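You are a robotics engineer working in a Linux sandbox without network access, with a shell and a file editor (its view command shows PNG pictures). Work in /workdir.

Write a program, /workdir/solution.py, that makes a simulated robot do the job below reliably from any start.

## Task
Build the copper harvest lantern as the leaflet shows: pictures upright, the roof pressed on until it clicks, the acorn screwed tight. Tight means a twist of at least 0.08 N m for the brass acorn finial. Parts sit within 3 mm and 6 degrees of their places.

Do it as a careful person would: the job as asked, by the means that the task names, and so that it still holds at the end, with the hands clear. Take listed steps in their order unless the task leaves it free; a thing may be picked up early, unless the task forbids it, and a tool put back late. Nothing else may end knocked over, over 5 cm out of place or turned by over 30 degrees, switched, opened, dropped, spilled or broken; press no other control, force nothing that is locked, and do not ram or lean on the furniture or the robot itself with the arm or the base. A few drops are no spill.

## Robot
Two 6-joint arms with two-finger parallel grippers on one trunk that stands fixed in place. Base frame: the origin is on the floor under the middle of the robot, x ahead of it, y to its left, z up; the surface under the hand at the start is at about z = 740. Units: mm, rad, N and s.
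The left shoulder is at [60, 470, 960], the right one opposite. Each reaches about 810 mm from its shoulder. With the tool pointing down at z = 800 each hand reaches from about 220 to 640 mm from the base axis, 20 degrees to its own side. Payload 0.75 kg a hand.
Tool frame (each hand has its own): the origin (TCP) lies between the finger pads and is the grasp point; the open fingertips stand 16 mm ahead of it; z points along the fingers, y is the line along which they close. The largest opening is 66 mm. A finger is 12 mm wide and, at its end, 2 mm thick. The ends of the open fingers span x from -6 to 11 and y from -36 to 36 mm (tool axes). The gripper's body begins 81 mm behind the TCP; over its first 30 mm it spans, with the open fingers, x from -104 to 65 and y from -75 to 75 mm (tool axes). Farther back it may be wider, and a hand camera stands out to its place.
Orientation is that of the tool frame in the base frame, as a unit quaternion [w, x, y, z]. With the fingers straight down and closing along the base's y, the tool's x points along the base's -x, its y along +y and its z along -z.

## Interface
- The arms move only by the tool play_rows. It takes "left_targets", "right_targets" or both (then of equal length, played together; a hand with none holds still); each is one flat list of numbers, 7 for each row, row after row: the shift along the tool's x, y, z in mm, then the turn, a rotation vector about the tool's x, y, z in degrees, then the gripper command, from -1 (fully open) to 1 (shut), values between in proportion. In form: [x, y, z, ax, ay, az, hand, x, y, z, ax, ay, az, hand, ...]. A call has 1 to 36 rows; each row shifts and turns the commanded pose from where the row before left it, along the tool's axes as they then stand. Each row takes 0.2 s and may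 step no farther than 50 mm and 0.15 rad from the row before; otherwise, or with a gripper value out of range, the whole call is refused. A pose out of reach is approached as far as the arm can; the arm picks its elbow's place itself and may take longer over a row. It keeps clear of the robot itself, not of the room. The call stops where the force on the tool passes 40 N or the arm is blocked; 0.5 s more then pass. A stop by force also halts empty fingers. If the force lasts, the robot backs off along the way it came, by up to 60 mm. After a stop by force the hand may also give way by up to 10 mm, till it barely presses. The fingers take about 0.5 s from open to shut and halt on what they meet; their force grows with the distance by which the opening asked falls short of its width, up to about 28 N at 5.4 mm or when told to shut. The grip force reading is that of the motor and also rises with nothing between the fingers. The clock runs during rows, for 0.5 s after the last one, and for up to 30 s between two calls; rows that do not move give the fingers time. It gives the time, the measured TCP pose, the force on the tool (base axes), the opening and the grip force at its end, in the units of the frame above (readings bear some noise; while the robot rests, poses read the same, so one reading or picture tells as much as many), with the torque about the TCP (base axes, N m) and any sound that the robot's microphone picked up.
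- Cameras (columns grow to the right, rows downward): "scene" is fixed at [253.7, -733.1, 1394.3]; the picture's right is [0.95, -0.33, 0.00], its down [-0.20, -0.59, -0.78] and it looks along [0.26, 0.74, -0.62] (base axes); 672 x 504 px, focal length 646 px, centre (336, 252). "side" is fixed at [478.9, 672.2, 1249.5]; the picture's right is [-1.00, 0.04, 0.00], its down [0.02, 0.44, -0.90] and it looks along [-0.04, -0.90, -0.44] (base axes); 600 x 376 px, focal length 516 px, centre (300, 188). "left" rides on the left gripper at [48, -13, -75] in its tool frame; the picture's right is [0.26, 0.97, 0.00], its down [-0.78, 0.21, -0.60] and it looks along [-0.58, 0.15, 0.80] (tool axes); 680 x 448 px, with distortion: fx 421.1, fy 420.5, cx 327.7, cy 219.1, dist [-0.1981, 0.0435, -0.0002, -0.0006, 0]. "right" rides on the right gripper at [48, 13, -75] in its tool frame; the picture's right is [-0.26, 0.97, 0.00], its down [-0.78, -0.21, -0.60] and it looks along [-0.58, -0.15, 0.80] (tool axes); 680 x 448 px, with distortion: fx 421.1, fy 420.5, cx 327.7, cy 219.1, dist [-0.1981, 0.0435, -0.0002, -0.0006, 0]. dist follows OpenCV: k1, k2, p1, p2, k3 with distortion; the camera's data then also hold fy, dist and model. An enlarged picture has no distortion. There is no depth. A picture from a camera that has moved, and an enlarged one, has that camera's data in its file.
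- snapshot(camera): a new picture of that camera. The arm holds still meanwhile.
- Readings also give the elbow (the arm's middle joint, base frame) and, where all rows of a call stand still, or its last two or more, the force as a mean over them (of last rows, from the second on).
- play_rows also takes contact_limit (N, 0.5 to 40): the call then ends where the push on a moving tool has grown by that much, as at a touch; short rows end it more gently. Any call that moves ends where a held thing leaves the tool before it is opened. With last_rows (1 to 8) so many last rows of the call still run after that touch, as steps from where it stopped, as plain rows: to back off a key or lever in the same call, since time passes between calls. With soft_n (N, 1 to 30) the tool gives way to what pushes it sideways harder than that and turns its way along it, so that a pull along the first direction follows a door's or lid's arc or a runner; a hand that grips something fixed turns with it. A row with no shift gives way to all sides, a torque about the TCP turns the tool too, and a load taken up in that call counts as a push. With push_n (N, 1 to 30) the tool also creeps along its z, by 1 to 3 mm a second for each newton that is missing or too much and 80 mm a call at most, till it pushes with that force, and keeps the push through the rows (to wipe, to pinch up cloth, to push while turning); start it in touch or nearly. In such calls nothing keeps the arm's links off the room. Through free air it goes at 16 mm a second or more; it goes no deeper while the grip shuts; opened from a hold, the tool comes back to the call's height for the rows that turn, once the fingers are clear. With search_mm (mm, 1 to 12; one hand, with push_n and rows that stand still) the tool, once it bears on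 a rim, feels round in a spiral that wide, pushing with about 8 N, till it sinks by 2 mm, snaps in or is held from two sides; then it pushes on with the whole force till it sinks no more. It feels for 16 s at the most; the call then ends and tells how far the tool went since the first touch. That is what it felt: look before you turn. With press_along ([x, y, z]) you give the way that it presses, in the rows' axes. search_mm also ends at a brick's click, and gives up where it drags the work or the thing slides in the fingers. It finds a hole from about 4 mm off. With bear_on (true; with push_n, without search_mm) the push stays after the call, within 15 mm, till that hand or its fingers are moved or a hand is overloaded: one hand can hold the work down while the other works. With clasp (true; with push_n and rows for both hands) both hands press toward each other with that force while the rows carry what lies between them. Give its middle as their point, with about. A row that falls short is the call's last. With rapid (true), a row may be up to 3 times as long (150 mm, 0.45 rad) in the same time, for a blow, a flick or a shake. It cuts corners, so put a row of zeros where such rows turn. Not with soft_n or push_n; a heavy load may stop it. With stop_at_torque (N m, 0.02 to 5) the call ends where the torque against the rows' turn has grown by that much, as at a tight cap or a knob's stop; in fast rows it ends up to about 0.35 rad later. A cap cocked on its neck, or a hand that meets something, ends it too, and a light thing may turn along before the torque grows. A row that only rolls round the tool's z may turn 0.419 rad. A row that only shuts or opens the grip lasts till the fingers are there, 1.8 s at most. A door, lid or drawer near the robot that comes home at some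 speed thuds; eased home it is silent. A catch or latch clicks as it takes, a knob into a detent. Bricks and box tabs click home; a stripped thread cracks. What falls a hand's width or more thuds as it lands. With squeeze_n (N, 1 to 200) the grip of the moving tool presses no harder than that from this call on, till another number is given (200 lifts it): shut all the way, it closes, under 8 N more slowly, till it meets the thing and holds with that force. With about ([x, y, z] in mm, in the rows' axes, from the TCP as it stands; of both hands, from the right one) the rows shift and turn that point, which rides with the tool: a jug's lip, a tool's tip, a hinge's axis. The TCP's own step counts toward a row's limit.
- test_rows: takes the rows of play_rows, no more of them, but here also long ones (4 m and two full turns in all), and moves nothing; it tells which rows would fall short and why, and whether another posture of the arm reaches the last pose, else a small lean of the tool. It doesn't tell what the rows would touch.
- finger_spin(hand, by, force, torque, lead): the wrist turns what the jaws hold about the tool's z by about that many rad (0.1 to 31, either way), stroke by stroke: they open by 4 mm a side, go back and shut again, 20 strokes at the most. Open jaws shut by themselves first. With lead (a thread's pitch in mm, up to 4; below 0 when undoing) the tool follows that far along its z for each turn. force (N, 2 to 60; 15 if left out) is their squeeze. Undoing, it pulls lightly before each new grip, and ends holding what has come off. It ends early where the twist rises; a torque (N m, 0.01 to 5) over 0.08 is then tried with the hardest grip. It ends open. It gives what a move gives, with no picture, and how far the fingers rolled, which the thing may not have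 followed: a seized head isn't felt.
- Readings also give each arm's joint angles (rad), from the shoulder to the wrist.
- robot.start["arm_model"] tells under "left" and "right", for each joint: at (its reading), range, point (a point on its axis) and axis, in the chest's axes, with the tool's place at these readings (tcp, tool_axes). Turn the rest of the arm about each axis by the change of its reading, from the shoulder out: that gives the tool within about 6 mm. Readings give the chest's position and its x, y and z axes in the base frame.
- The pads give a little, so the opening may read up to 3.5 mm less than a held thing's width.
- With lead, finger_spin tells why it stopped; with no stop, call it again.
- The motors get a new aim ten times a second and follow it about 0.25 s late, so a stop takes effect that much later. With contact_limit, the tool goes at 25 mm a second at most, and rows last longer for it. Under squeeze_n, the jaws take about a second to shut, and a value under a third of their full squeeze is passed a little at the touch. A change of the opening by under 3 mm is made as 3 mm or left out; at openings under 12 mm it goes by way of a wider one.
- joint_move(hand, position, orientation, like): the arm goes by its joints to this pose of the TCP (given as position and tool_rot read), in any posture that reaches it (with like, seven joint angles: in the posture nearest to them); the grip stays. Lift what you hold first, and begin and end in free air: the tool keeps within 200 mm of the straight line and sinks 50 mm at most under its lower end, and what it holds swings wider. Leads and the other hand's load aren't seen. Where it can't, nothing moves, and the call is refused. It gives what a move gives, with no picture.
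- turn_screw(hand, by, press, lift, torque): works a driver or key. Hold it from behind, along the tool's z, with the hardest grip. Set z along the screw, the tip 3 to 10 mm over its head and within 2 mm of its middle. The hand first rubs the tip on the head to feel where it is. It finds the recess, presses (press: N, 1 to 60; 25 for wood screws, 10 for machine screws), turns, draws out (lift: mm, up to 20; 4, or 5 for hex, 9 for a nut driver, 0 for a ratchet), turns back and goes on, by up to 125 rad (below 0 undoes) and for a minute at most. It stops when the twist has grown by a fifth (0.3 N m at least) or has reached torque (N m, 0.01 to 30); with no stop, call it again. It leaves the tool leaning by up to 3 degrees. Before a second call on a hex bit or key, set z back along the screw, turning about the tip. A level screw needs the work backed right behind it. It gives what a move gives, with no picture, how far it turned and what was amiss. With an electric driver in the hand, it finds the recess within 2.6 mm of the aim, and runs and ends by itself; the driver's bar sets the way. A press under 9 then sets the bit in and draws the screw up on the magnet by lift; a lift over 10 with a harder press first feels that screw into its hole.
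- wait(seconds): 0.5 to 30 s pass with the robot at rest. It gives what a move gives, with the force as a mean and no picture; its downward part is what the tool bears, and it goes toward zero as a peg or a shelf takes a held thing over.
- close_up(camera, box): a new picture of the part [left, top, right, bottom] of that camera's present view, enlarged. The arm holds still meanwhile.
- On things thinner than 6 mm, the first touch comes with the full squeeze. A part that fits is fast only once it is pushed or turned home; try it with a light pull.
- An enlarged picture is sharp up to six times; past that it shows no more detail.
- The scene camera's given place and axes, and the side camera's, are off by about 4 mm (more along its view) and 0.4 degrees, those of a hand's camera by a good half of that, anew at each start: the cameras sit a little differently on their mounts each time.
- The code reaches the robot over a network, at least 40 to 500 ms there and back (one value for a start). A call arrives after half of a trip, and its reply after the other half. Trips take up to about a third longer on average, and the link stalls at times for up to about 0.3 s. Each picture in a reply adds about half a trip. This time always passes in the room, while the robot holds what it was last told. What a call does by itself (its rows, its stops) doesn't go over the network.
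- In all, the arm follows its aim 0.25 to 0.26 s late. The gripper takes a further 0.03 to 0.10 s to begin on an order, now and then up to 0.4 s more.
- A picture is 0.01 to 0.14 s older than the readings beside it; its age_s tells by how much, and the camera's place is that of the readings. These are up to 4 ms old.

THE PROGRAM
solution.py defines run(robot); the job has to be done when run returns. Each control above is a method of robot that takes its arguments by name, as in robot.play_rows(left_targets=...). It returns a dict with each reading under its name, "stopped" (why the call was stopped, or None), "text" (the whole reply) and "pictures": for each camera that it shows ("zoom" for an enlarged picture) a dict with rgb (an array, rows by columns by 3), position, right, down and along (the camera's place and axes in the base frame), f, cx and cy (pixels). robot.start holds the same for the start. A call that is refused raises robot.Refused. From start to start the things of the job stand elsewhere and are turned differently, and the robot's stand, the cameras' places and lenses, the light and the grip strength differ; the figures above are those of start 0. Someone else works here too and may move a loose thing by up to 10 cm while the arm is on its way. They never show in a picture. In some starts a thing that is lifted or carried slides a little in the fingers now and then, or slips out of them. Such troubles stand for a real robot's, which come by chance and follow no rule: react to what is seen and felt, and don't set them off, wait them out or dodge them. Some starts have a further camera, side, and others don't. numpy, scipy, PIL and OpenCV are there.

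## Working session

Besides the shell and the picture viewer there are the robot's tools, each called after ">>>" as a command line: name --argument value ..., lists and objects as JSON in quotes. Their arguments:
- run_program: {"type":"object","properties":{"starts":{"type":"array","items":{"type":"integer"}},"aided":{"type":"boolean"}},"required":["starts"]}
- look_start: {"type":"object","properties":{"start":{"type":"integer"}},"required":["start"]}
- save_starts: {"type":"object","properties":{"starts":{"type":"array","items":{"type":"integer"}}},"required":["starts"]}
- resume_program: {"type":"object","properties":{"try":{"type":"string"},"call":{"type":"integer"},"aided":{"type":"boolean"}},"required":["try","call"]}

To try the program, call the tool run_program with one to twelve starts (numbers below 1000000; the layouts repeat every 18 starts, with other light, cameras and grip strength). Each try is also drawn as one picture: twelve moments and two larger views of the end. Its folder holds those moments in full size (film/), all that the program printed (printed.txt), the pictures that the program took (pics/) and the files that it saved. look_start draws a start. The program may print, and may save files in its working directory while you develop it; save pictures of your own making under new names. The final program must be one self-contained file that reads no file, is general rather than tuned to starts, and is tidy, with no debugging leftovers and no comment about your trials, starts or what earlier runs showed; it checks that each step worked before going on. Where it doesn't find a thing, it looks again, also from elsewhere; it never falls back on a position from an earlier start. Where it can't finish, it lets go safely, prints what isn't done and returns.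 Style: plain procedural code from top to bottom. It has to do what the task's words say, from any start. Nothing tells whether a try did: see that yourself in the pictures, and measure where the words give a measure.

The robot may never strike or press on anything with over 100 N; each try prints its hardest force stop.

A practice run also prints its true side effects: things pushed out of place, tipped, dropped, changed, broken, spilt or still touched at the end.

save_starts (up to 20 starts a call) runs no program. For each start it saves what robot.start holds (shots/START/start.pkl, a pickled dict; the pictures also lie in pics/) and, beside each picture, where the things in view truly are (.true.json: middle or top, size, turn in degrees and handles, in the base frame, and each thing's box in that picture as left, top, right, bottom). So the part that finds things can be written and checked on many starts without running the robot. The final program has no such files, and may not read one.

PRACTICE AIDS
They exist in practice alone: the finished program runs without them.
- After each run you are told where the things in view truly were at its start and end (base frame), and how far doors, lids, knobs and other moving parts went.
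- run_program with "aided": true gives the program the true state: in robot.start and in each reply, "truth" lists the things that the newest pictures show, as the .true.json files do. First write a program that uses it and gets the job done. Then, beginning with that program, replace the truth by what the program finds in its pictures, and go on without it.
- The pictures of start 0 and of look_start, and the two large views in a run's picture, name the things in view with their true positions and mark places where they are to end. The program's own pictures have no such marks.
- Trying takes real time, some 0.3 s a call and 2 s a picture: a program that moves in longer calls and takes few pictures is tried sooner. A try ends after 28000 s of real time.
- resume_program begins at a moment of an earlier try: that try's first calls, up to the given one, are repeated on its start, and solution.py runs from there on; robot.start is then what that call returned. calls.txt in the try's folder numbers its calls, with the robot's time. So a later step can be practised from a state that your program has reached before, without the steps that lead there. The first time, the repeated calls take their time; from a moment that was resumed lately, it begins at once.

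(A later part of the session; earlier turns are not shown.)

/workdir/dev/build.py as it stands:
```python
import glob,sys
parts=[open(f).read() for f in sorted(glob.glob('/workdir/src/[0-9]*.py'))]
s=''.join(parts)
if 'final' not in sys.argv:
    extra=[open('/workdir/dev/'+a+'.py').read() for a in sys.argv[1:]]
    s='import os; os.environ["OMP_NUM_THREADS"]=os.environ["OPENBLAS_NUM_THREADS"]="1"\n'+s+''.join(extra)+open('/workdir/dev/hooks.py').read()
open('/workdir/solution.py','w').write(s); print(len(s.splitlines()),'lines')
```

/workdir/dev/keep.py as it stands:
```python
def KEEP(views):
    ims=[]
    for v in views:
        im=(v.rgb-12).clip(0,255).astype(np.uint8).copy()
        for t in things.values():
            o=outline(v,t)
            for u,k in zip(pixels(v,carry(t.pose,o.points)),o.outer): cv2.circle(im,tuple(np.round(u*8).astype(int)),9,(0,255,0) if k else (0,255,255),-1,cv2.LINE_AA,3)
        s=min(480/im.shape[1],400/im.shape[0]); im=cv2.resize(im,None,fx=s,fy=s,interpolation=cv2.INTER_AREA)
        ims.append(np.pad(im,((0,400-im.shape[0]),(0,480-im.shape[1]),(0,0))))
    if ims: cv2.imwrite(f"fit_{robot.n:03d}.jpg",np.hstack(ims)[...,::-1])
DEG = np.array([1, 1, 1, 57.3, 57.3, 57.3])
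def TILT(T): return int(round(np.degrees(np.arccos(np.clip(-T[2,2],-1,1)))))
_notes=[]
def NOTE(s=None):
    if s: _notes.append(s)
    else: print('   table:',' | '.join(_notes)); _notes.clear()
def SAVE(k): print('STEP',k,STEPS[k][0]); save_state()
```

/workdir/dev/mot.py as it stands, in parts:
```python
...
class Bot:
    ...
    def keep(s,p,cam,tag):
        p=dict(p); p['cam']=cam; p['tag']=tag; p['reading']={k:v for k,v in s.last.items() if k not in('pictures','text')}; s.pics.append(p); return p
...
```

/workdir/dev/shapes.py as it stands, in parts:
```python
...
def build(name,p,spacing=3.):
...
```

```bash
cd /workdir
grep -v "table:" runs/025_start1/log.txt | cut -c1-190 | awk '/STEP 3/{f=1} f' | head -70
```

```text
[278] STEP 3 bring the panes in reach
[280] drag holder right [[-99.0, -15.0, -0.0]] 1.39
[283]    look second narrow pane [-0.25  0.53  0.01  0.63  0.   -0.27] 0.84 0.74
[296]    took 2.7 [ 0.25 -0.28 -0.37  0.12 -0.03 -0.04]
[304]    look holder [-3.    3.04  0.06  0.   -0.01  0.13] 0.86 0.76
[304] STEP 4 slide the first pumpkin pane in
[306] first wide pane right 10 2.43
[309]    look first wide pane [-10.21   0.69  -0.03  -0.12  -0.02   0.31] 0.76 0.57
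[319]    took 2.7 [-0.18  0.22 -0.23 -0.14 -0.21 -0.19]
[325]    base [ 0.02 -0.6  -0.06 -0.03 -0.02 -0.02] 0.87
[325]    load [-0.58  0.44  0.6  -0.04  0.24 -0.08] 0.62 0.62 scene 0.55 right 0.71 left 0.67
[335]    base [ 0.02 -0.13 -0.08 -0.02  0.   -0.04] 0.87
[335]    load [ 0.35  0.43 -0.    0.08 -0.14  0.13] 0.6 0.6 scene 0.54 right 0.76 left 0.64
[335]    over [-0.02  0.57  0.29  0.03 -0.24  0.19]
[336]    lower 104.5 [ -3.28   2.02 110.47   0.85   0.35   0.15] [2.5 6.2 5.3] []
[341]    base [-0.06 -0.08  0.02  0.01  0.01 -0.04] 0.87
[341]    load [ 3.87 -0.78  0.39 -0.24 -2.39  0.14] 0.62 0.62 scene 0.52 right 0.73 left 0.65
[341]    over [ 3.67 -0.41  0.02  0.07 -2.53  0.23]
[351]    base [ 0.07 -0.06 -0.01 -0.01  0.01 -0.03] 0.87
[351]    load [-0.08  0.88 -0.25  0.42 -0.14 -0.02] 0.64 0.64 scene 0.60 right 0.80 left 0.62
[351]    over [-0.65  1.92  0.05  0.51  0.08 -0.09]
[360]    base [ 0.03  0.1  -0.02 -0.01  0.   -0.01] 0.87
[360]    load [-0.14  0.16  0.08  0.11  0.29 -0.09] 0.64 0.64 scene 0.62 right 0.70 left 0.63
[360]    over [-0.53  0.06  0.13  0.09  0.34 -0.15]
[361]    lower 104.5 [ -2.61   0.84 111.13   0.49   0.27   0.32] [0.8 0.3 5.4] []
[371]    base [ 0.16 -0.07  0.07 -0.    0.01 -0.03] 0.87
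[371]    load [ 2.18 -0.39  0.36 -0.33 -1.69  0.15] 0.65 0.65 scene 0.57 right 0.76 left 0.64
[371]    over [ 1.93 -1.92  0.29 -0.56 -1.81  0.37]
[381]    base [-0.12 -0.03  0.04  0.01  0.01 -0.02] 0.85
[381]    load [ 0.12  0.54  0.14  0.14  0.01 -0.11] 0.64 0.64 scene 0.57 right 0.75 left 0.62
[381]    over [ 0.58 -0.95 -0.42 -0.15 -0.22  0.03]
[389]    base [ 0.05 -0.04  0.03 -0.01  0.01 -0.03] 0.85
[389]    load [-0.76 -1.16 -1.99 -0.58 -0.47  0.05] 0.51 0.51 scene 0.31 right 0.76 left 0.47
[389]    over [-0.8  -1.75 -1.29 -0.63 -0.44 -0.04]
[396]    base [ 0.09  0.3   0.   -0.02  0.01 -0.02] 0.86
[396]    load [-0.58  0.62 -2.64  0.38  0.27  0.03] 0.58 0.66 scene 0.55 right 0.72 left 0.65
[396]    over [-0.61  0.26 -2.16  0.13  0.28 -0.07]
[397]    lower 104.5 [ -3.48   3.03 110.61   0.91   0.09   0.39] [3.4 5.3 7.9] []
[402]    base [ 0.13  0.28  0.05 -0.01  0.    0.01] 0.87
[402]    load [ 2.63 -0.29  0.74  0.06 -1.5  -0.09] 0.67 0.67 scene 0.62 right 0.73 left 0.65
[402]    over [ 2.69 -0.25  0.   -0.15 -1.62 -0.17]
[409]    base [ 0.09 -0.04  0.07 -0.   -0.01 -0.06] 0.86
[409]    load [ 0.33 -0.04 -0.13 -0.01 -0.15  0.15] 0.66 0.66 scene 0.58 right 0.76 left 0.63
[409]    over [ 0.4   0.08 -0.08  0.04 -0.21  0.23]
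[410]    lower 104.5 [ -2.47   2.31 110.93   0.72   0.43   0.11] [3.  6.9 6.6] []
[420]    base [-0.05 -0.1   0.03  0.    0.01 -0.03] 0.85
[420]    load [ 3.01  0.34  0.31  0.06 -1.94 -0.02] 0.66 0.66 scene 0.59 right 0.75 left 0.64
[420]    over [ 2.61 -0.93  0.48 -0.1  -1.82 -0.09]
[430]    base [ 0.01 -0.24  0.02 -0.03  0.01 -0.02] 0.87
[430]    load [-0.16  0.49 -0.05  0.33  0.17 -0.08] 0.69 0.69 scene 0.63 right 0.73 left 0.66
[430]    over [-0.97  2.05  0.09  0.58  0.43 -0.15]
[437]    base [ 0.15  0.2   0.01 -0.01  0.01 -0.05] 0.86
[437]    load [-0.2  -0.47  0.1  -0.26  0.    0.05] 0.67 0.67 scene 0.61 right 0.74 left 0.62
[437]    over [-0.09 -0.69  0.01 -0.34 -0.02  0.02]
[438]    lower 104.5 [ -5.86   1.69 109.75   0.42   0.64   0.09] [0.4 2.1 4.7] []
[438] Trouble: the first wide pane does not go in.
[443] first wide pane right 18 1.26
[449]    base [-0.31  0.3  -0.01 -0.01  0.04  0.02] 0.88
[449]    load [ 5.47 -1.09 -1.75 -0.51 -1.44 -0.52] 0.45 0.51 scene 0.53 right 0.77 left 0.65 side 0.52
[458]    base [ 0.01 -0.04 -0.01 -0.01 -0.   -0.01] 0.9
[458]    load [ 0.   -0.4  -0.03 -0.17  0.04  0.01] 0.62 0.62 scene 0.55 right 0.76 left 0.65 side 0.56
[458]    over [-0.05 -0.35  0.35 -0.08  0.03 -0.05]
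[459]    lower 104.5 [ -2.16  -1.2  110.64  -0.2    0.1   -0.39] [-0.9 -4.6  1.3] []
[470]    base [ 0.29 -0.13 -0.03  0.   -0.02 -0.01] 0.91
[470]    load [ 2.73  0.44  0.    0.18 -1.82 -0.05] 0.63 0.63 scene 0.53 right 0.73 left 0.66 side 0.57
[470]    over [ 2.54  0.9   0.41  0.22 -1.77  0.01]
[481]    base [ 0.01 -0.03  0.02  0.   -0.02  0.01] 0.91
[481]    load [ 0.23 -0.51  0.32 -0.18  0.04  0.24] 0.62 0.62 scene 0.54 right 0.78 left 0.65 side 0.57
[481]    over [ 0.25 -2.01  0.92 -0.46 -0.04  0.28]
[492]    base [ 0.18  0.05  0.02 -0.   -0.02  0.01] 0.92
```

```bash
cd /workdir; grep -E "STEP|Trouble|Giving|stroke|tight|push|frame |aside|cpu|built|Not done" runs/025_start2/log.txt | grep -v "look frame" | cut -c1-200 | head -70
```

```text
[32] STEP 0 bring the frame near
[34]    table: frame 241 0.90 | roof 301 0.98 | holde 252 0.90 | candl 176 0.89 | ring 170 0.97 | acorn 51 0.83
[34] frame right [-0.  0. -0.] inf 9.14 [array([320.,  20.]), array([280., -20.])] ['ring']
[34] aside ring right 0 0 [ 350. -320.  740.] 12.03
[43] Trouble: the ring is not between the fingers.
[52]    table: frame 241 0.90 | roof 285 0.96 | holde 233 0.89 | candl 100 0.86 | ring 182 0.00 | acorn 51 0.86
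[81] frame right [-0.  0. -0.] inf 9.14 [array([320.,  20.]), array([280., -20.])] ['ring']
[81] aside ring left 10 10 [320. 370. 740.] 12.03
[109] frame right [-0.  0. -0.] inf 4.81 [array([320.,  20.]), array([280., -20.])] []
[109] drag frame left [[-158.0, -10.0, 0.0], [-198.0, -50.0, 0.0]] 0.68
[131] frame right [-0.  0. -0.] 4.43 3.19 [array([287.98, -15.31]), array([280., -20.])] []
[131] drag frame left [[0.0, 0.0, 0.0], [-8.0, -5.0, 0.0]] 0.6
[147] frame right [-0.  0. -0.] 4.44 3.18 [array([285.14, -16.07]), array([280., -20.])] []
[147] drag frame left [[0.0, 0.0, 0.0], [-5.0, -4.0, 0.0]] 0.6
[165] frame right [-0.  0. -0.] 3.16 3.2 [array([284.47, -15.8 ]), array([280., -20.])] []
[165] STEP 1 set the candle in its socket
[167]    table: frame 238 0.95 | roof 308 0.98 | holde 244 0.89 | candl 167 0.86 | ring 149 0.96 | acorn 70 0.88
[204] STEP 2 lay the berry ring over the candle
[206]    table: frame 183 0.92 | roof 309 0.98 | holde 147 0.86 | ring 131 0.96 | acorn 70 0.90
[245] STEP 3 bring the panes in reach
[247]    table: frame 199 0.92 | roof 261 0.93 | holde 240 0.89 | acorn 70 0.89
[247] STEP 4 slide the first pumpkin pane in
[249]    table: frame 200 0.92 | roof 261 0.93 | holde 240 0.90 | acorn 70 0.90
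[285] STEP 5 slide the second pumpkin pane in
[287]    table: frame 199 0.93 | roof 309 0.98 | holde 259 0.93 | acorn 70 0.91
[352] STEP 6 slide the first leaf pane in
[354]    table: frame 172 0.90 | roof 309 0.98 | holde 258 0.93 | acorn 70 0.88
[399] STEP 7 put the holder back
[401]    table: frame 159 0.88 | roof 309 0.98 | holde 272 0.95 | acorn 70 0.89
[401] STEP 8 slide the second leaf pane in
[403]    table: frame 160 0.89 | roof 309 0.98 | holde 272 0.95 | acorn 70 0.89
[448] STEP 9 set the roof on
[450]    table: frame 138 0.86 | roof 308 0.98 | holde 280 0.94 | acorn 70 0.91
[511] STEP 10 press the roof until it clicks
[513]    table: frame 114 0.00 | holde 279 0.96 | acorn 70 0.89
[542]    find again frame 0.88 [283.77 -15.58 740.88] table
[548]    push 10 [-1.32 -0.33  0.22  0.32 -1.6   0.13] [ 2.2  4.7 11.8] []
[549]    push 17 [-1.63 -0.73  0.3   0.32 -2.7   0.23] [ 0.4  1.6 19.8] []
[550]    push 24 [-0.78 -0.65  1.01  0.48 -3.06  0.16] [-1.3 -0.9 27.6] ['heard: snap']
[554] STEP 11 set the acorn on its stud
[556]    table: frame 115 0.00 | holde 280 0.94 | acorn 70 0.88
[583]    find again frame 0.88 [285.08 -15.89 740.03] table
[583] aside acorn right 40 40 [ 568.5  -304.72  754.3 ] 12.05
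[597] Trouble: the acorn is not between the fingers.
[607]    table: frame 103 0.00 | holde 280 0.95 | acorn 70 0.75
[634]    find again frame 0.87 [285.01 -15.68 740.01] table
[634] aside acorn right 30 30 [ 568.5  -304.72  754.3 ] 12.24
[659] aside acorn right 50 47 [ 560. -290.  740.] 11.07
[666] Trouble: a move was stopped: stopped in row 6 (right hand): the held thing left the tool; the commanded pose is now the measured one.
[673]    table: frame 106 0.00 | holde 279 0.95
[700]    find again frame 0.86 [284.98 -15.62 740.06] table
[700] aside acorn right 50 47 [ 560. -290.  740.] 9.56
[764] STEP 12 screw the acorn tight
[766]    table: frame 106 0.00 | holde 280 0.93
[794]    find again frame 0.88 [286.08 -14.39 740.01] table
[813]    stroke 8.72 [0.15 0.14 0.12 0.11 0.11 0.11 0.14 0.13 0.16] [-0.64 -1.28 84.23]
[832]    stroke 14.04 [0.13 0.14 0.13 0.11 0.11 0.1  0.1  0.13 0.11 0.09 0.11 0.13 0.14 0.14] [-0.06 -1.15 84.91]
[854]    stroke 19.36 [0.1  0.1  0.12 0.13 0.14 0.12 0.1  0.12 0.11 0.13 0.14 0.1  0.12 0.1 ] [ 0.09 -1.41 82.74]
[873]    stroke 24.68 [0.16 0.12 0.14 0.16 0.1  0.15 0.13 0.13 0.12 0.1  0.14 0.15 0.1  0.1 ] [ 0.84 -1.25 83.  ]
[893]    stroke 30.0 [0.14 0.16 0.14 0.12 0.16 0.14 0.1  0.16 0.12 0.11 0.1  0.14 0.16 0.11] [ 2.15 -1.15 81.48]
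[912]    stroke 35.32 [0.11 0.14 0.12 0.12 0.12 0.13 0.13 0.11 0.15 0.12 0.14 0.13 0.1  0.14] [ 1.14 -0.67 81.35]
[940]    tight 38.54 [0.11 0.14 0.1  0.16 0.12 0.12 0.21 0.3  0.34] 0.26 0.31 ['heard: snap']
[946] Trouble: the roof is not where it was.
[951]    table: frame 98 0.00 | holde 279 0.94
[978]    find again frame 0.85 [286.6  -12.94 739.99] table
[997]    stroke 41.76 [0.44 0.47 0.5  0.55 0.63 0.52 0.41 0.54 0.56] [ 2.49  0.22 83.34]
[1017]    stroke 47.08 [0.48 0.45 0.46 0.38 0.45 0.38 0.45 0.47 0.37 0.32 0.36 0.27 0.34 0.21] [ 2.22  0.92 79.11]
[1037]    stroke 52.58 [0.27 0.33 0.44 0.31 0.47 0.44 0.24 0.44 0.24 0.27 0.27 0.34 0.55 0.48 0.29] [ 1.12 -0.27 79.14]
[1062]    stroke 57.9 [0.44 0.47 0.42 0.42 0.35 0.33 0.41 0.36 0.38 0.31 0.44 0.31 0.36 0.32] [-0.68  0.74 80.36]
[1084]    stroke 63.4 [0.29 0.46 0.45 0.23 0.34 0.41 0.42 0.39 0.52 0.31 0.42 0.38 0.25 0.25 0.22] [-2.1   1.5  77.61]
```

```bash
cd /workdir; ls; wc -l src/*.py
```

```text
dev
pics
runs
shots
solution.py
src
start0
   90 src/10_geometry.py
  237 src/20_arms.py
  167 src/30_shapes.py
  383 src/40_vision.py
  161 src/50_clearance.py
  139 src/60_survey.py
  261 src/70_plans.py
  151 src/75_tracking.py
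  142 src/80_handling.py
  306 src/90_job.py
 2037 total
```

```bash
cd /workdir; cat src/10_geometry.py src/20_arms.py src/30_shapes.py
```

```text
"""Builds the copper harvest lantern: candle, berry ring, four panes, roof and acorn.

The program finds the parts by fitting their shapes to the edges in its pictures, calibrates both
arms against those parts, and then sets each part in place while the other hand's camera watches.
Lengths are in mm and angles in rad. A pose is a 4 x 4 matrix in the base frame.
"""
from itertools import product
from types import SimpleNamespace as Record

import cv2
import numpy as np
from scipy import ndimage
from scipy.spatial import ConvexHull
from scipy.spatial.transform import Rotation

TABLE = 740.0
SIGNS = (1, -1)


class Trouble(Exception):
    """A step did not work out as planned."""


# ---------------------------------------------------------------- poses

def pose(position=(0, 0, 0), rotation=np.eye(3)):
    result = np.eye(4)
    result[:3, :3] = rotation
    result[:3, 3] = position
    return result


def shift(x=0.0, y=0.0, z=0.0):
    return pose((x, y, z))


def motion(vector):
    """The pose for three shifts and a rotation vector."""
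    return pose(vector[:3], cv2.Rodrigues(np.array(vector[3:], float))[0])


def spin(x=0.0, y=0.0, z=0.0):
    return motion((0, 0, 0, x, y, z))


def inverse(a):
    return pose(-a[:3, 3] @ a[:3, :3], a[:3, :3].T)


def between(a, b):
    """The shifts and the rotation vector that lead from a to b, in the axes of a."""
    step = inverse(a) @ b
    return np.r_[step[:3, 3], Rotation.from_matrix(step[:3, :3]).as_rotvec()]


def carry(a, points):
    return points @ a[:3, :3].T + a[:3, 3]


def length(vectors):
    return np.linalg.norm(vectors, axis=-1)


def dot(a, b):
    return (a * b).sum(-1)


def unit(vectors):
    return vectors / (length(vectors)[..., None] + 1e-12)


def heading(a):
    return np.arctan2(a[1, 0], a[0, 0])


def on_table(x, y, yaw=0.0):
    return shift(x, y, TABLE) @ spin(z=yaw)


def slopes(function, at):
    """The Jacobian of a vector function."""
    here = function(at)
    return np.array([(function(at + 1e-5 * e) - here) / 1e-5 for e in np.eye(len(at))]).T


def unknown(*sigma):
    """Numbers to be estimated, each expected within its sigma of zero."""
    return Record(sigma=np.hstack(sigma).astype(float), value=np.zeros(len(np.hstack(sigma))))


# ---------------------------------------------------------------- arms

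UPPER_ARM, FOREARM, HAND, BEND = 305.85, 300.0, 199.75, 0.19595
LOWEST = np.array([-1.6, -1.3, 0.46, -2.6, 0.2, -2.98])
HIGHEST = np.array([1.9, 1.19, 2.9, 2.6, 2.15, 2.98])
EASE = np.array([0.2, 0.25, 0.55, 0.8, 0.3, 0.6])
FRICTION = np.array([5.0, 12.0, 6.0, 3.0, 3.0, 4.5]) / 1000
JOINTS = [0, 1, 3, 4, 5, 6]
WIDEST = 66.0
HAND_TO_TOOL = spin(y=np.pi / 2)

robot = None
arms = {}
cameras = {}
things = {}
sounds = []


def links(arm, q):
    """The elbow, the wrist and the tool's pose at these joint readings."""
    upper = spin(z=arm.side * q[0]) @ spin(y=q[1] + BEND)
    elbow = arm.shoulder + UPPER_ARM * upper[:3, 2]
    lower = upper @ spin(y=q[2] - BEND - np.pi / 2)
    wrist = elbow + FOREARM * lower[:3, 0]
    tool = lower @ spin(x=arm.side * q[3]) @ spin(y=q[4]) @ spin(x=arm.side * q[5]) @ HAND_TO_TOOL
    tool[:3, 3] = wrist + HAND * tool[:3, 2]
    return elbow, wrist, tool


def read_joints(arm, tools):
    """The joint readings at which the robot would report a tool pose, or each of a stack of them."""
    x_axis, y_axis, z_axis, position = (tools[..., :3, k] for k in range(4))
    wrist = position - HAND * z_axis - arm.shoulder
    span = np.clip(length(wrist), 20, UPPER_ARM + FOREARM - 0.01)
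    turn = np.arctan2(wrist[..., 1], wrist[..., 0])
    lean = (np.arctan2(length(wrist[..., :2]), wrist[..., 2])
            - np.arccos((UPPER_ARM ** 2 + span ** 2 - FOREARM ** 2) / (2 * UPPER_ARM * span)))
    fold = np.pi - np.arccos((UPPER_ARM ** 2 + FOREARM ** 2 - span ** 2) / (2 * UPPER_ARM * FOREARM))
    ahead = np.stack([np.cos(turn) * np.sin(lean + fold), np.sin(turn) * np.sin(lean + fold), np.cos(lean + fold)], -1)
    aside = np.stack([-np.sin(turn), np.cos(turn), 0 * turn], -1)
    return np.stack([arm.side * turn, lean - BEND, fold + BEND,
                     arm.side * np.arctan2(dot(aside, z_axis), dot(np.cross(aside, ahead), z_axis)),
                     np.arccos(np.clip(dot(ahead, z_axis), -1, 1)),
                     arm.side * np.arctan2(dot(ahead, y_axis), -dot(ahead, x_axis))], -1)


def stand_error(arm, error):
    return pose(arm.shoulder) @ motion(error[:6]) @ pose(-arm.shoulder)


def tool_pose(arm, q=None, error=None):
    """Where the tool truly is, given the calibrated errors of the stand and the joints."""
    error = arm.error.value if error is None else error
    return stand_error(arm, error) @ links(arm, (arm.q if q is None else q) + error[6:12])[2]


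def joints_for(arm, tools):
    """The joint readings at which the tool truly has each of these poses."""
    error = arm.error.value
    return read_joints(arm, inverse(stand_error(arm, error)) @ tools) - error[6:12]


def strain(q):
    """How awkward each posture is: 0 at ease, a few near a limit, infinite out of reach."""
    room = np.minimum(q - LOWEST, HIGHEST - q)
    return np.where(room.min(-1) < 0, np.inf, (np.maximum(0, 1 - room / EASE) ** 2).sum(-1) * 3)


def take_readings(reply):
    """Notes each arm's state. The joint angles are sharpened with the finer position readings."""
    for name, arm in arms.items():
        def places(q):
            elbow, _, tool = links(arm, q)
            return np.r_[elbow, tool[:3, 3]]
        q = np.array(reply[name + "_joint angles"])[JOINTS]
        slope = slopes(places, q)
        miss = np.r_[reply[name + "_elbow"], reply[name + "_position"]] - places(q)
        arm.q = q + np.linalg.solve(slope.T @ slope + (0.1 / 0.0012) ** 2 * np.eye(6), slope.T @ miss)
        arm.opening = reply[name + "_gripper_width"]
        arm.force, arm.torque = np.array(reply[name + "_contact_force"]), np.array(reply[name + "_torque"])
        if arm.load is not None:
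            arm.load.pose = tool_pose(arm) @ arm.load.held
    sounds.extend(line for line in reply["text"].splitlines() if line.startswith("heard"))
    return reply


def sag(arm, q):
    """How far each joint's command has to lie from the angle at which it is to rest."""
    elbow = UPPER_ARM * np.sin(q[1] + BEND)
    forearm = FOREARM * np.sin(q[1] + q[2])
    return arm.bias + np.array([0, -1.8e-5 * (3 * elbow + 2 * forearm), -3.3e-5 * forearm, 0, 0, 0])


def lose_aim(arm):
    """The robot has set its command to where the tool was measured, which is only known roughly."""
    arm.aim, arm.adrift = links(arm, arm.q)[2], True


def regain_aim(arm):
    """Gives the present place as an absolute command, so that rows count from a known pose."""
    x, y, z, w = Rotation.from_matrix(arm.aim[:3, :3]).as_quat().tolist()
    try:
        take_readings(robot.joint_move(hand=arm.name, position=arm.aim[:3, 3].tolist(), orientation=[w, x, y, z],
                                       like=np.insert(arm.q, 2, 0).tolist()))
        arm.adrift = False
    except robot.Refused:
        pass


def play(arm, aims, **options):
    """Commands these tool poses, a row each."""
    rows = []
    for aim in aims:
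        step = between(arm.aim, aim)
        parts = int(max(length(step[:3]) / 49, length(step[3:]) / 0.148)) + 1
        for part in range(parts, 0, -1):
            step = between(arm.aim, aim) / part
            rows.append([*step[:3], *np.degrees(step[3:]), 1 - 2 * arm.asked / WIDEST])
            arm.aim = arm.aim @ motion(step)
    for first in range(0, len(rows), 36):
        targets = {arm.name + "_targets": np.ravel(rows[first:first + 36]).tolist()}
        reply = take_readings(robot.play_rows(**targets, **options))
        if reply["stopped"]:
            lose_aim(arm)
            break
    return reply


def follow(arm, path, free=True, **options):
    """Goes through these joint readings, leading each joint by its friction and its sag.

    At the end the lead is taken off, so that the joints stay put. In free air, what is left of
    the way improves the estimates of friction and sag.
    """
    aims, way, last = [], np.zeros(6), arm.q
    for q in path:
        moving = np.abs(q - last) > 0.0007
        way, last = np.where(moving, np.sign(q - last), way), np.where(moving, q, last)
        aims.append(links(arm, q + sag(arm, q) + way * arm.friction)[2])
    goal = path[-1]
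    reply = play(arm, aims + [aims[-1], links(arm, goal + sag(arm, goal))[2]], **options)
    if free and not reply["stopped"]:
        miss = np.clip(goal - arm.q, -0.02, 0.02) * np.abs(way)
        arm.bias += 0.5 * miss
        arm.friction = np.clip(arm.friction + 0.15 * miss * way, 0.4 * FRICTION, 2 * FRICTION)
    return reply


def shares(size):
    """The shares of a move of so many rows that are done after each row; it ends gently."""
    rows = int(np.ceil(size))
    return np.r_[np.arange(1, rows), rows - 0.35, rows] / rows if size > 0.3 else np.ones(1)


def swing(arm, a, b, pace):
    """Joint readings along the straight way in joint space, at most pace mm apart."""
    tools = [links(arm, a + (b - a) * t)[2] for t in np.linspace(0, 1, 5)]
    steps = np.array([between(p, q) for p, q in zip(tools, tools[1:])])
    size = 4 * max(length(steps[:, :3]).max(), 330 * length(steps[:, 3:]).max()) / pace
    return [a + (b - a) * t for t in shares(size)]


def line(arm, a, b, pace):
    """Joint readings along the straight way between two tool poses, or None if out of reach."""
    step = between(a, b)
    size = max(length(step[:3]), 330 * length(step[3:])) / pace
    path = joints_for(arm, np.array([a @ motion(step * t) for t in shares(size)]))
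    if np.isinf(strain(path)).any() or np.abs(np.diff(path, axis=0)).max(initial=0) > 0.6:
        return None
    return list(path)


def slide(arm, goal, pace=20, **options):
    path = line(arm, tool_pose(arm), goal, pace)
    if path is None:
        raise Trouble(f"the {arm.name} hand cannot reach that far")
    return follow(arm, path, **options)


def settle(arm, goal, within=0.6, ahead=0.0):
    """Corrects the tool until its point this far ahead of the TCP is within so many mm."""
    for _ in range(6):
        miss = between(goal @ shift(z=ahead), tool_pose(arm) @ shift(z=ahead))
        miss_in_room = goal[:3, :3] @ miss[:3]
        if max(length(miss_in_room[:2]), abs(miss_in_room[2]) / 2.5, 45 * length(miss[3:])) < within:
            break
        slide(arm, goal)


def ease_off(arm):
    """Commands the present posture, so that the hand neither pushes nor springs away."""
    return follow(arm, [arm.q], free=False)


def roll(arm, angle, pace=0.145):
    """Turns the tool about its own axis and leaves the other joints alone."""
    return play(arm, [arm.aim @ spin(z=angle * share) for share in shares(abs(angle) / pace)])


def set_jaws(arm, opening, **options):
    arm.asked = float(np.clip(opening, 0, WIDEST))
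    return play(arm, [arm.aim] * 2, **options)


def pause(seconds=0.5):
    return take_readings(robot.wait(seconds=seconds))


def picture_pose(picture):
    axes = np.c_[picture["right"], picture["down"], picture["along"]]
    return pose(picture["position"], Rotation.from_matrix(axes).as_matrix())


def meet_robot(the_robot):
    """Sets up the records of the arms and the cameras from the start readings."""
    global robot
    robot = the_robot
    for table in (arms, cameras, things, sounds):
        table.clear()
    for name, side in (("left", -1), ("right", 1)):
        error = unknown([6] * 3, [0.006] * 3, [0.015, 0.008, 0.008], [0.05] * 3, [3] * 3, [0.004] * 3)
        arms[name] = Record(name=name, side=side, shoulder=np.array([60.0, -470.0 * side, 960.0]), error=error,
                            bias=np.zeros(6), friction=FRICTION.copy(), asked=WIDEST, load=None, table=None)
    take_readings(robot.start)
    for name, picture in robot.start["pictures"].items():
        if name in arms:
            arm = cameras[name] = arms[name]
            tool = links(arm, np.array(robot.start["arm_model"][name]["at"])[JOINTS])[2]
            arm.mount = pose((47.8, 12.8 * arm.side, -75), (inverse(tool) @ picture_pose(picture))[:3, :3])
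            arm.offset = pose(picture["position"] - (tool @ arm.mount)[:3, 3])
            lose_aim(arm)
        else:
            cameras[name] = Record(name=name, error=unknown([6, 6, 10], [0.008] * 3), table=None,
                                   eye=np.array(picture["position"]))
    arms["left"].other, arms["right"].other = arms["right"], arms["left"]


# ---------------------------------------------------------------- shapes

BASE_TOP, COLLAR_TOP, POST_TOP = 16.0, 21.6, 128.0
PANE_HEIGHT, SLOT_FLOOR, SLOTS = 110.0, 8.0, (-57, -19, 19, 57)
PANE_HALF = {"wide": 44.3, "narrow": 32.3}
CHIMNEY_TOP, STUD_TOP = 56.2, 65.0
VOXEL, AURA = 2.0, 40.0


def solid(corners):
    """A convex solid: its face planes, and its edges with the normals on both sides."""
    corners = np.array(corners, float)
    hull = ConvexHull(corners)
    faces = hull.equations
    edges = [(*corners[np.delete(hull.simplices[f], k)], faces[f, :3], faces[g, :3])
             for f, near in enumerate(hull.neighbors) for k, g in enumerate(near)
             if g > f and faces[f, :3] @ faces[g, :3] < 0.99999]
    low, high = corners.min(0), corners.max(0)
    return Record(planes=faces[np.unique(faces.round(4), axis=0, return_index=True)[1]], edges=edges,
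                  corners=corners, low=low, high=high, centre=(low + high) / 2, radius=length(high - low) / 2)


def block(xs, ys, zs, chamfer=(0, 0)):
    """A box whose top may be drawn in by a chamfer (inset, height)."""
    levels = ((zs[0], 0), (zs[1] - chamfer[1], 0), (zs[1], chamfer[0]))
    return solid([(x, y, z) for z, inset in levels
                  for x in (min(xs) + inset, max(xs) - inset) for y in (min(ys) + inset, max(ys) - inset)])


def lathe(profile, sides=40, sector=(0, 2 * np.pi)):
    return solid([(r * np.cos(a), r * np.sin(a), z) for r, z in profile for a in np.linspace(*sector, sides + 1)])


def hoop(profile, sides=28):
    return [lathe(profile, 1, 2 * np.pi * np.array([k, k + 1]) / sides) for k in range(sides)]


def depth(one, points):
    """How far each point lies outside a solid; below zero inside."""
    return (points @ one.planes[:, :3].T + one.planes[:, 3]).max(-1)


def edge_points(solids, spacing=2.5):
    """Points along those edges of the solids that are edges of their union too."""
    rows = []
    for owner, one in enumerate(solids):
        for a, b, first, second in one.edges:
            count = max(1, round(length(b - a) / spacing))
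            rows += [(*(a + (b - a) * t), *unit(b - a), *first, *second, length(b - a) / count / spacing, owner)
                     for t in (np.arange(count) + 0.5) / count]
    points, along, first, second, weight, owners = np.split(np.array(rows), [3, 6, 9, 12, 13], axis=1)
    cosine = (first * second).sum(1, keepdims=True)

    def covered(normal, other, height):
        probes = points + 0.3 * unit(other - cosine * normal) + height * normal
        return np.any([(depth(one, probes) < 0) & (owners[:, 0] != k) for k, one in enumerate(solids)], axis=0)

    past_first, past_second = covered(first, second, -0.1), covered(second, first, -0.1)
    keep = ((covered(first, second, 0.1) | ~past_first) & (covered(second, first, 0.1) | ~past_second)
            & ~(past_first & past_second))
    first, second = np.where(past_second[:, None], second, first), np.where(past_first[:, None], first, second)
    return Record(points=points[keep], along=along[keep], first=first[keep], second=second[keep],
                  weight=np.minimum(weight[keep, 0], 1), sharp=cosine[keep, 0] < 0.8)


def thinned(points, spacing):
    return points[np.unique(np.floor(points / spacing), axis=0, return_index=True)[1]]


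def make_shape(solids, colour, turns, rests=(np.eye(4),), filling=()):
    """A thing's shape: edges to match, a field of distances, and points in its body and on its skin.

    It looks the same in so many turns about its axis (0 if round), and lies on a table in its rests.
    """
    bulk = solids + list(filling)
    low, high = np.min([s.low for s in bulk], axis=0), np.max([s.high for s in bulk], axis=0)
    corner = VOXEL * np.floor((low - AURA) / VOXEL)
    grid = np.stack(np.meshgrid(*[np.arange(a, b + AURA, VOXEL) for a, b in zip(corner, high)], indexing="ij"), -1)
    full = np.zeros(grid.shape[:3], bool)
    for one in bulk:
        box = tuple(slice(int(a), int(b) + 2) for a, b in zip((one.low - corner) / VOXEL, (one.high - corner) / VOXEL))
        full[box] |= depth(one, grid[box]) < 0.8
    field = ndimage.distance_transform_edt(~full, VOXEL) - ndimage.distance_transform_edt(full, VOXEL) + VOXEL * full
    skin = grid[full & ~ndimage.binary_erosion(full)]
    return Record(solids=solids, bulk=bulk, edges=edge_points(solids), colour=np.array(colour), turns=turns,
                  rests=rests, low=low, high=high, centre=(low + high) / 2, radius=length(high - low) / 2,
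                  corner=corner, field=field.astype(np.float32), skin=thinned(skin, 6), body=grid[full])


def frame_solids():
    arc = [(1 - np.cos(a), 1 - np.sin(a)) for a in np.radians([0, 30, 60, 90])]
    solids = [solid([(a * (62 - 2.6 * max(i, u)), b * (50 - 2.6 * max(i, v)), z) for a in SIGNS for b in SIGNS
                     for u, v in ((0, 0.6), (0.6, 0)) for i, j in arc for z in (2.6 * j, BASE_TOP - 2.6 * j)])]
    for a, b in product(SIGNS, SIGNS):
        for xs, ys in (((45.7, 55), (33.7, 43)), ((41.1, 45.7), (38.4, 43)),
                       ((50.4, 55), (29.1, 33.7)), ((41.1, 45.7), (29.1, 33.7))):
            solids.append(block(a * np.array(xs), b * np.array(ys), (BASE_TOP, POST_TOP), (0.85, 4)))
    return solids + hoop([(r, z) for r in (20.8, 24.6) for z in (BASE_TOP, COLLAR_TOP)])


def roof_solids():
    levels = ((59.5, 47.5, 0), (59.5, 47.5, 9.8), (18.2, 18.2, 33.3))
    return [solid([(a * x, b * y, z) for x, y, z in levels for a in SIGNS for b in SIGNS]),
            block((-17.6, 17.6), (-17.6, 17.6), (32.3, CHIMNEY_TOP)),
            lathe([(2.4, CHIMNEY_TOP), (2.4, STUD_TOP)], 12)]


def holder_solids():
    ys = [-75] + [y + side for y in SLOTS for side in (-2.7, 2.7)] + [75]
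    return [block((-55, 55), (-75, 75), (0, SLOT_FLOOR))] + [
        block((-55, 55), rib, (SLOT_FLOOR, 24)) for rib in zip(ys[::2], ys[1::2])]


def pane_shape(half):
    top, faces = PANE_HEIGHT, (-1.8, 1.8)
    border = [block(xs, faces, zs) for xs, zs in (((-half, 7 - half), (0, top)), ((half - 7, half), (0, top)),
                                                  ((7 - half, half - 7), (0, 7)), ((7 - half, half - 7), (top - 7, top)))]
    return make_shape(border, (-0.6, 0.42, 0.42), 2, [shift(y=top / 2, z=1.8) @ spin(x=np.pi / 2)],
                      [block((7 - half, half - 7), (-0.9, 0.9), (7, top - 7))])


def loaded_holder():
    """A stand-in for the holder while its panes are not known yet: narrow and wide ones in turn."""
    panes = [block((-half, half), (y - 1.8, y + 1.8), (SLOT_FLOOR, SLOT_FLOOR + PANE_HEIGHT))
             for y, half in zip(SLOTS, 2 * sorted(PANE_HALF.values()))]
    return make_shape(holder_solids() + panes, (-0.5, 0.33, 0.4), 1)


def make_shapes():
    """Colours are brightness, red over green and green over blue, as logarithms against the table."""
    upright = np.eye(4)
    candle = [lathe([(20, 0), (20, 72.5)]), lathe([(1.5, 71.5), (5, 81), (3.5, 87.5), (0, 94.5)], 16)]
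    ring = hoop([(28.3, 2.1), (28.3, 9.6), (25.3, 11.6), (22.4, 9.6), (22.4, 2.1), (25.3, 0.1)])
    acorn = [lathe([(10, 0), (13.25, 2.3), (13.25, 12.3)], 24),
             lathe([(12, 12.3), (12, 17), (10.4, 25.2), (5.7, 31), (0, 36.2)], 24)]
    return {"frame": make_shape(frame_solids(), (-0.93, 0.36, 0.27), 2),
            "roof": make_shape(roof_solids(), (-0.7, 0.57, 0.47), 2),
            "holder": make_shape(holder_solids(), (-0.4, 0.24, 0.38), 2), "loaded holder": loaded_holder(),
            "candle": make_shape(candle, (-0.1, 0.12, 0.23), 0, [upright, shift(-36, 0, 20) @ spin(y=np.pi / 2)]),
            "ring": make_shape(ring, (-0.9, 0.33, 0.1), 0),
            "acorn": make_shape(acorn, (-0.55, 0.26, 0.88), 0, [shift(-17, 0, 14.3) @ spin(y=1.69), upright]),
            "wide": pane_shape(PANE_HALF["wide"]), "narrow": pane_shape(PANE_HALF["narrow"])}


SHAPES = make_shapes()


def new_thing(name, kind, place, where="table"):
    """Where a thing is: on the "table", in the "holder", in a "hand" or in the "lantern"."""
    return Record(name=name, kind=kind, shape=SHAPES[kind], pose=place, where=where, astray=False)


def moved(thing, place):
    """A stand-in for the thing at another pose."""
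    return Record(**{**vars(thing), "pose": place})


def middle(thing):
    return carry(thing.pose, thing.shape.centre)


def riders(thing):
    """The things that move along with this one."""
    place = {"frame": "lantern", "holder": "holder"}.get(thing.kind)
    return [other for other in things.values() if other.where == place]
```

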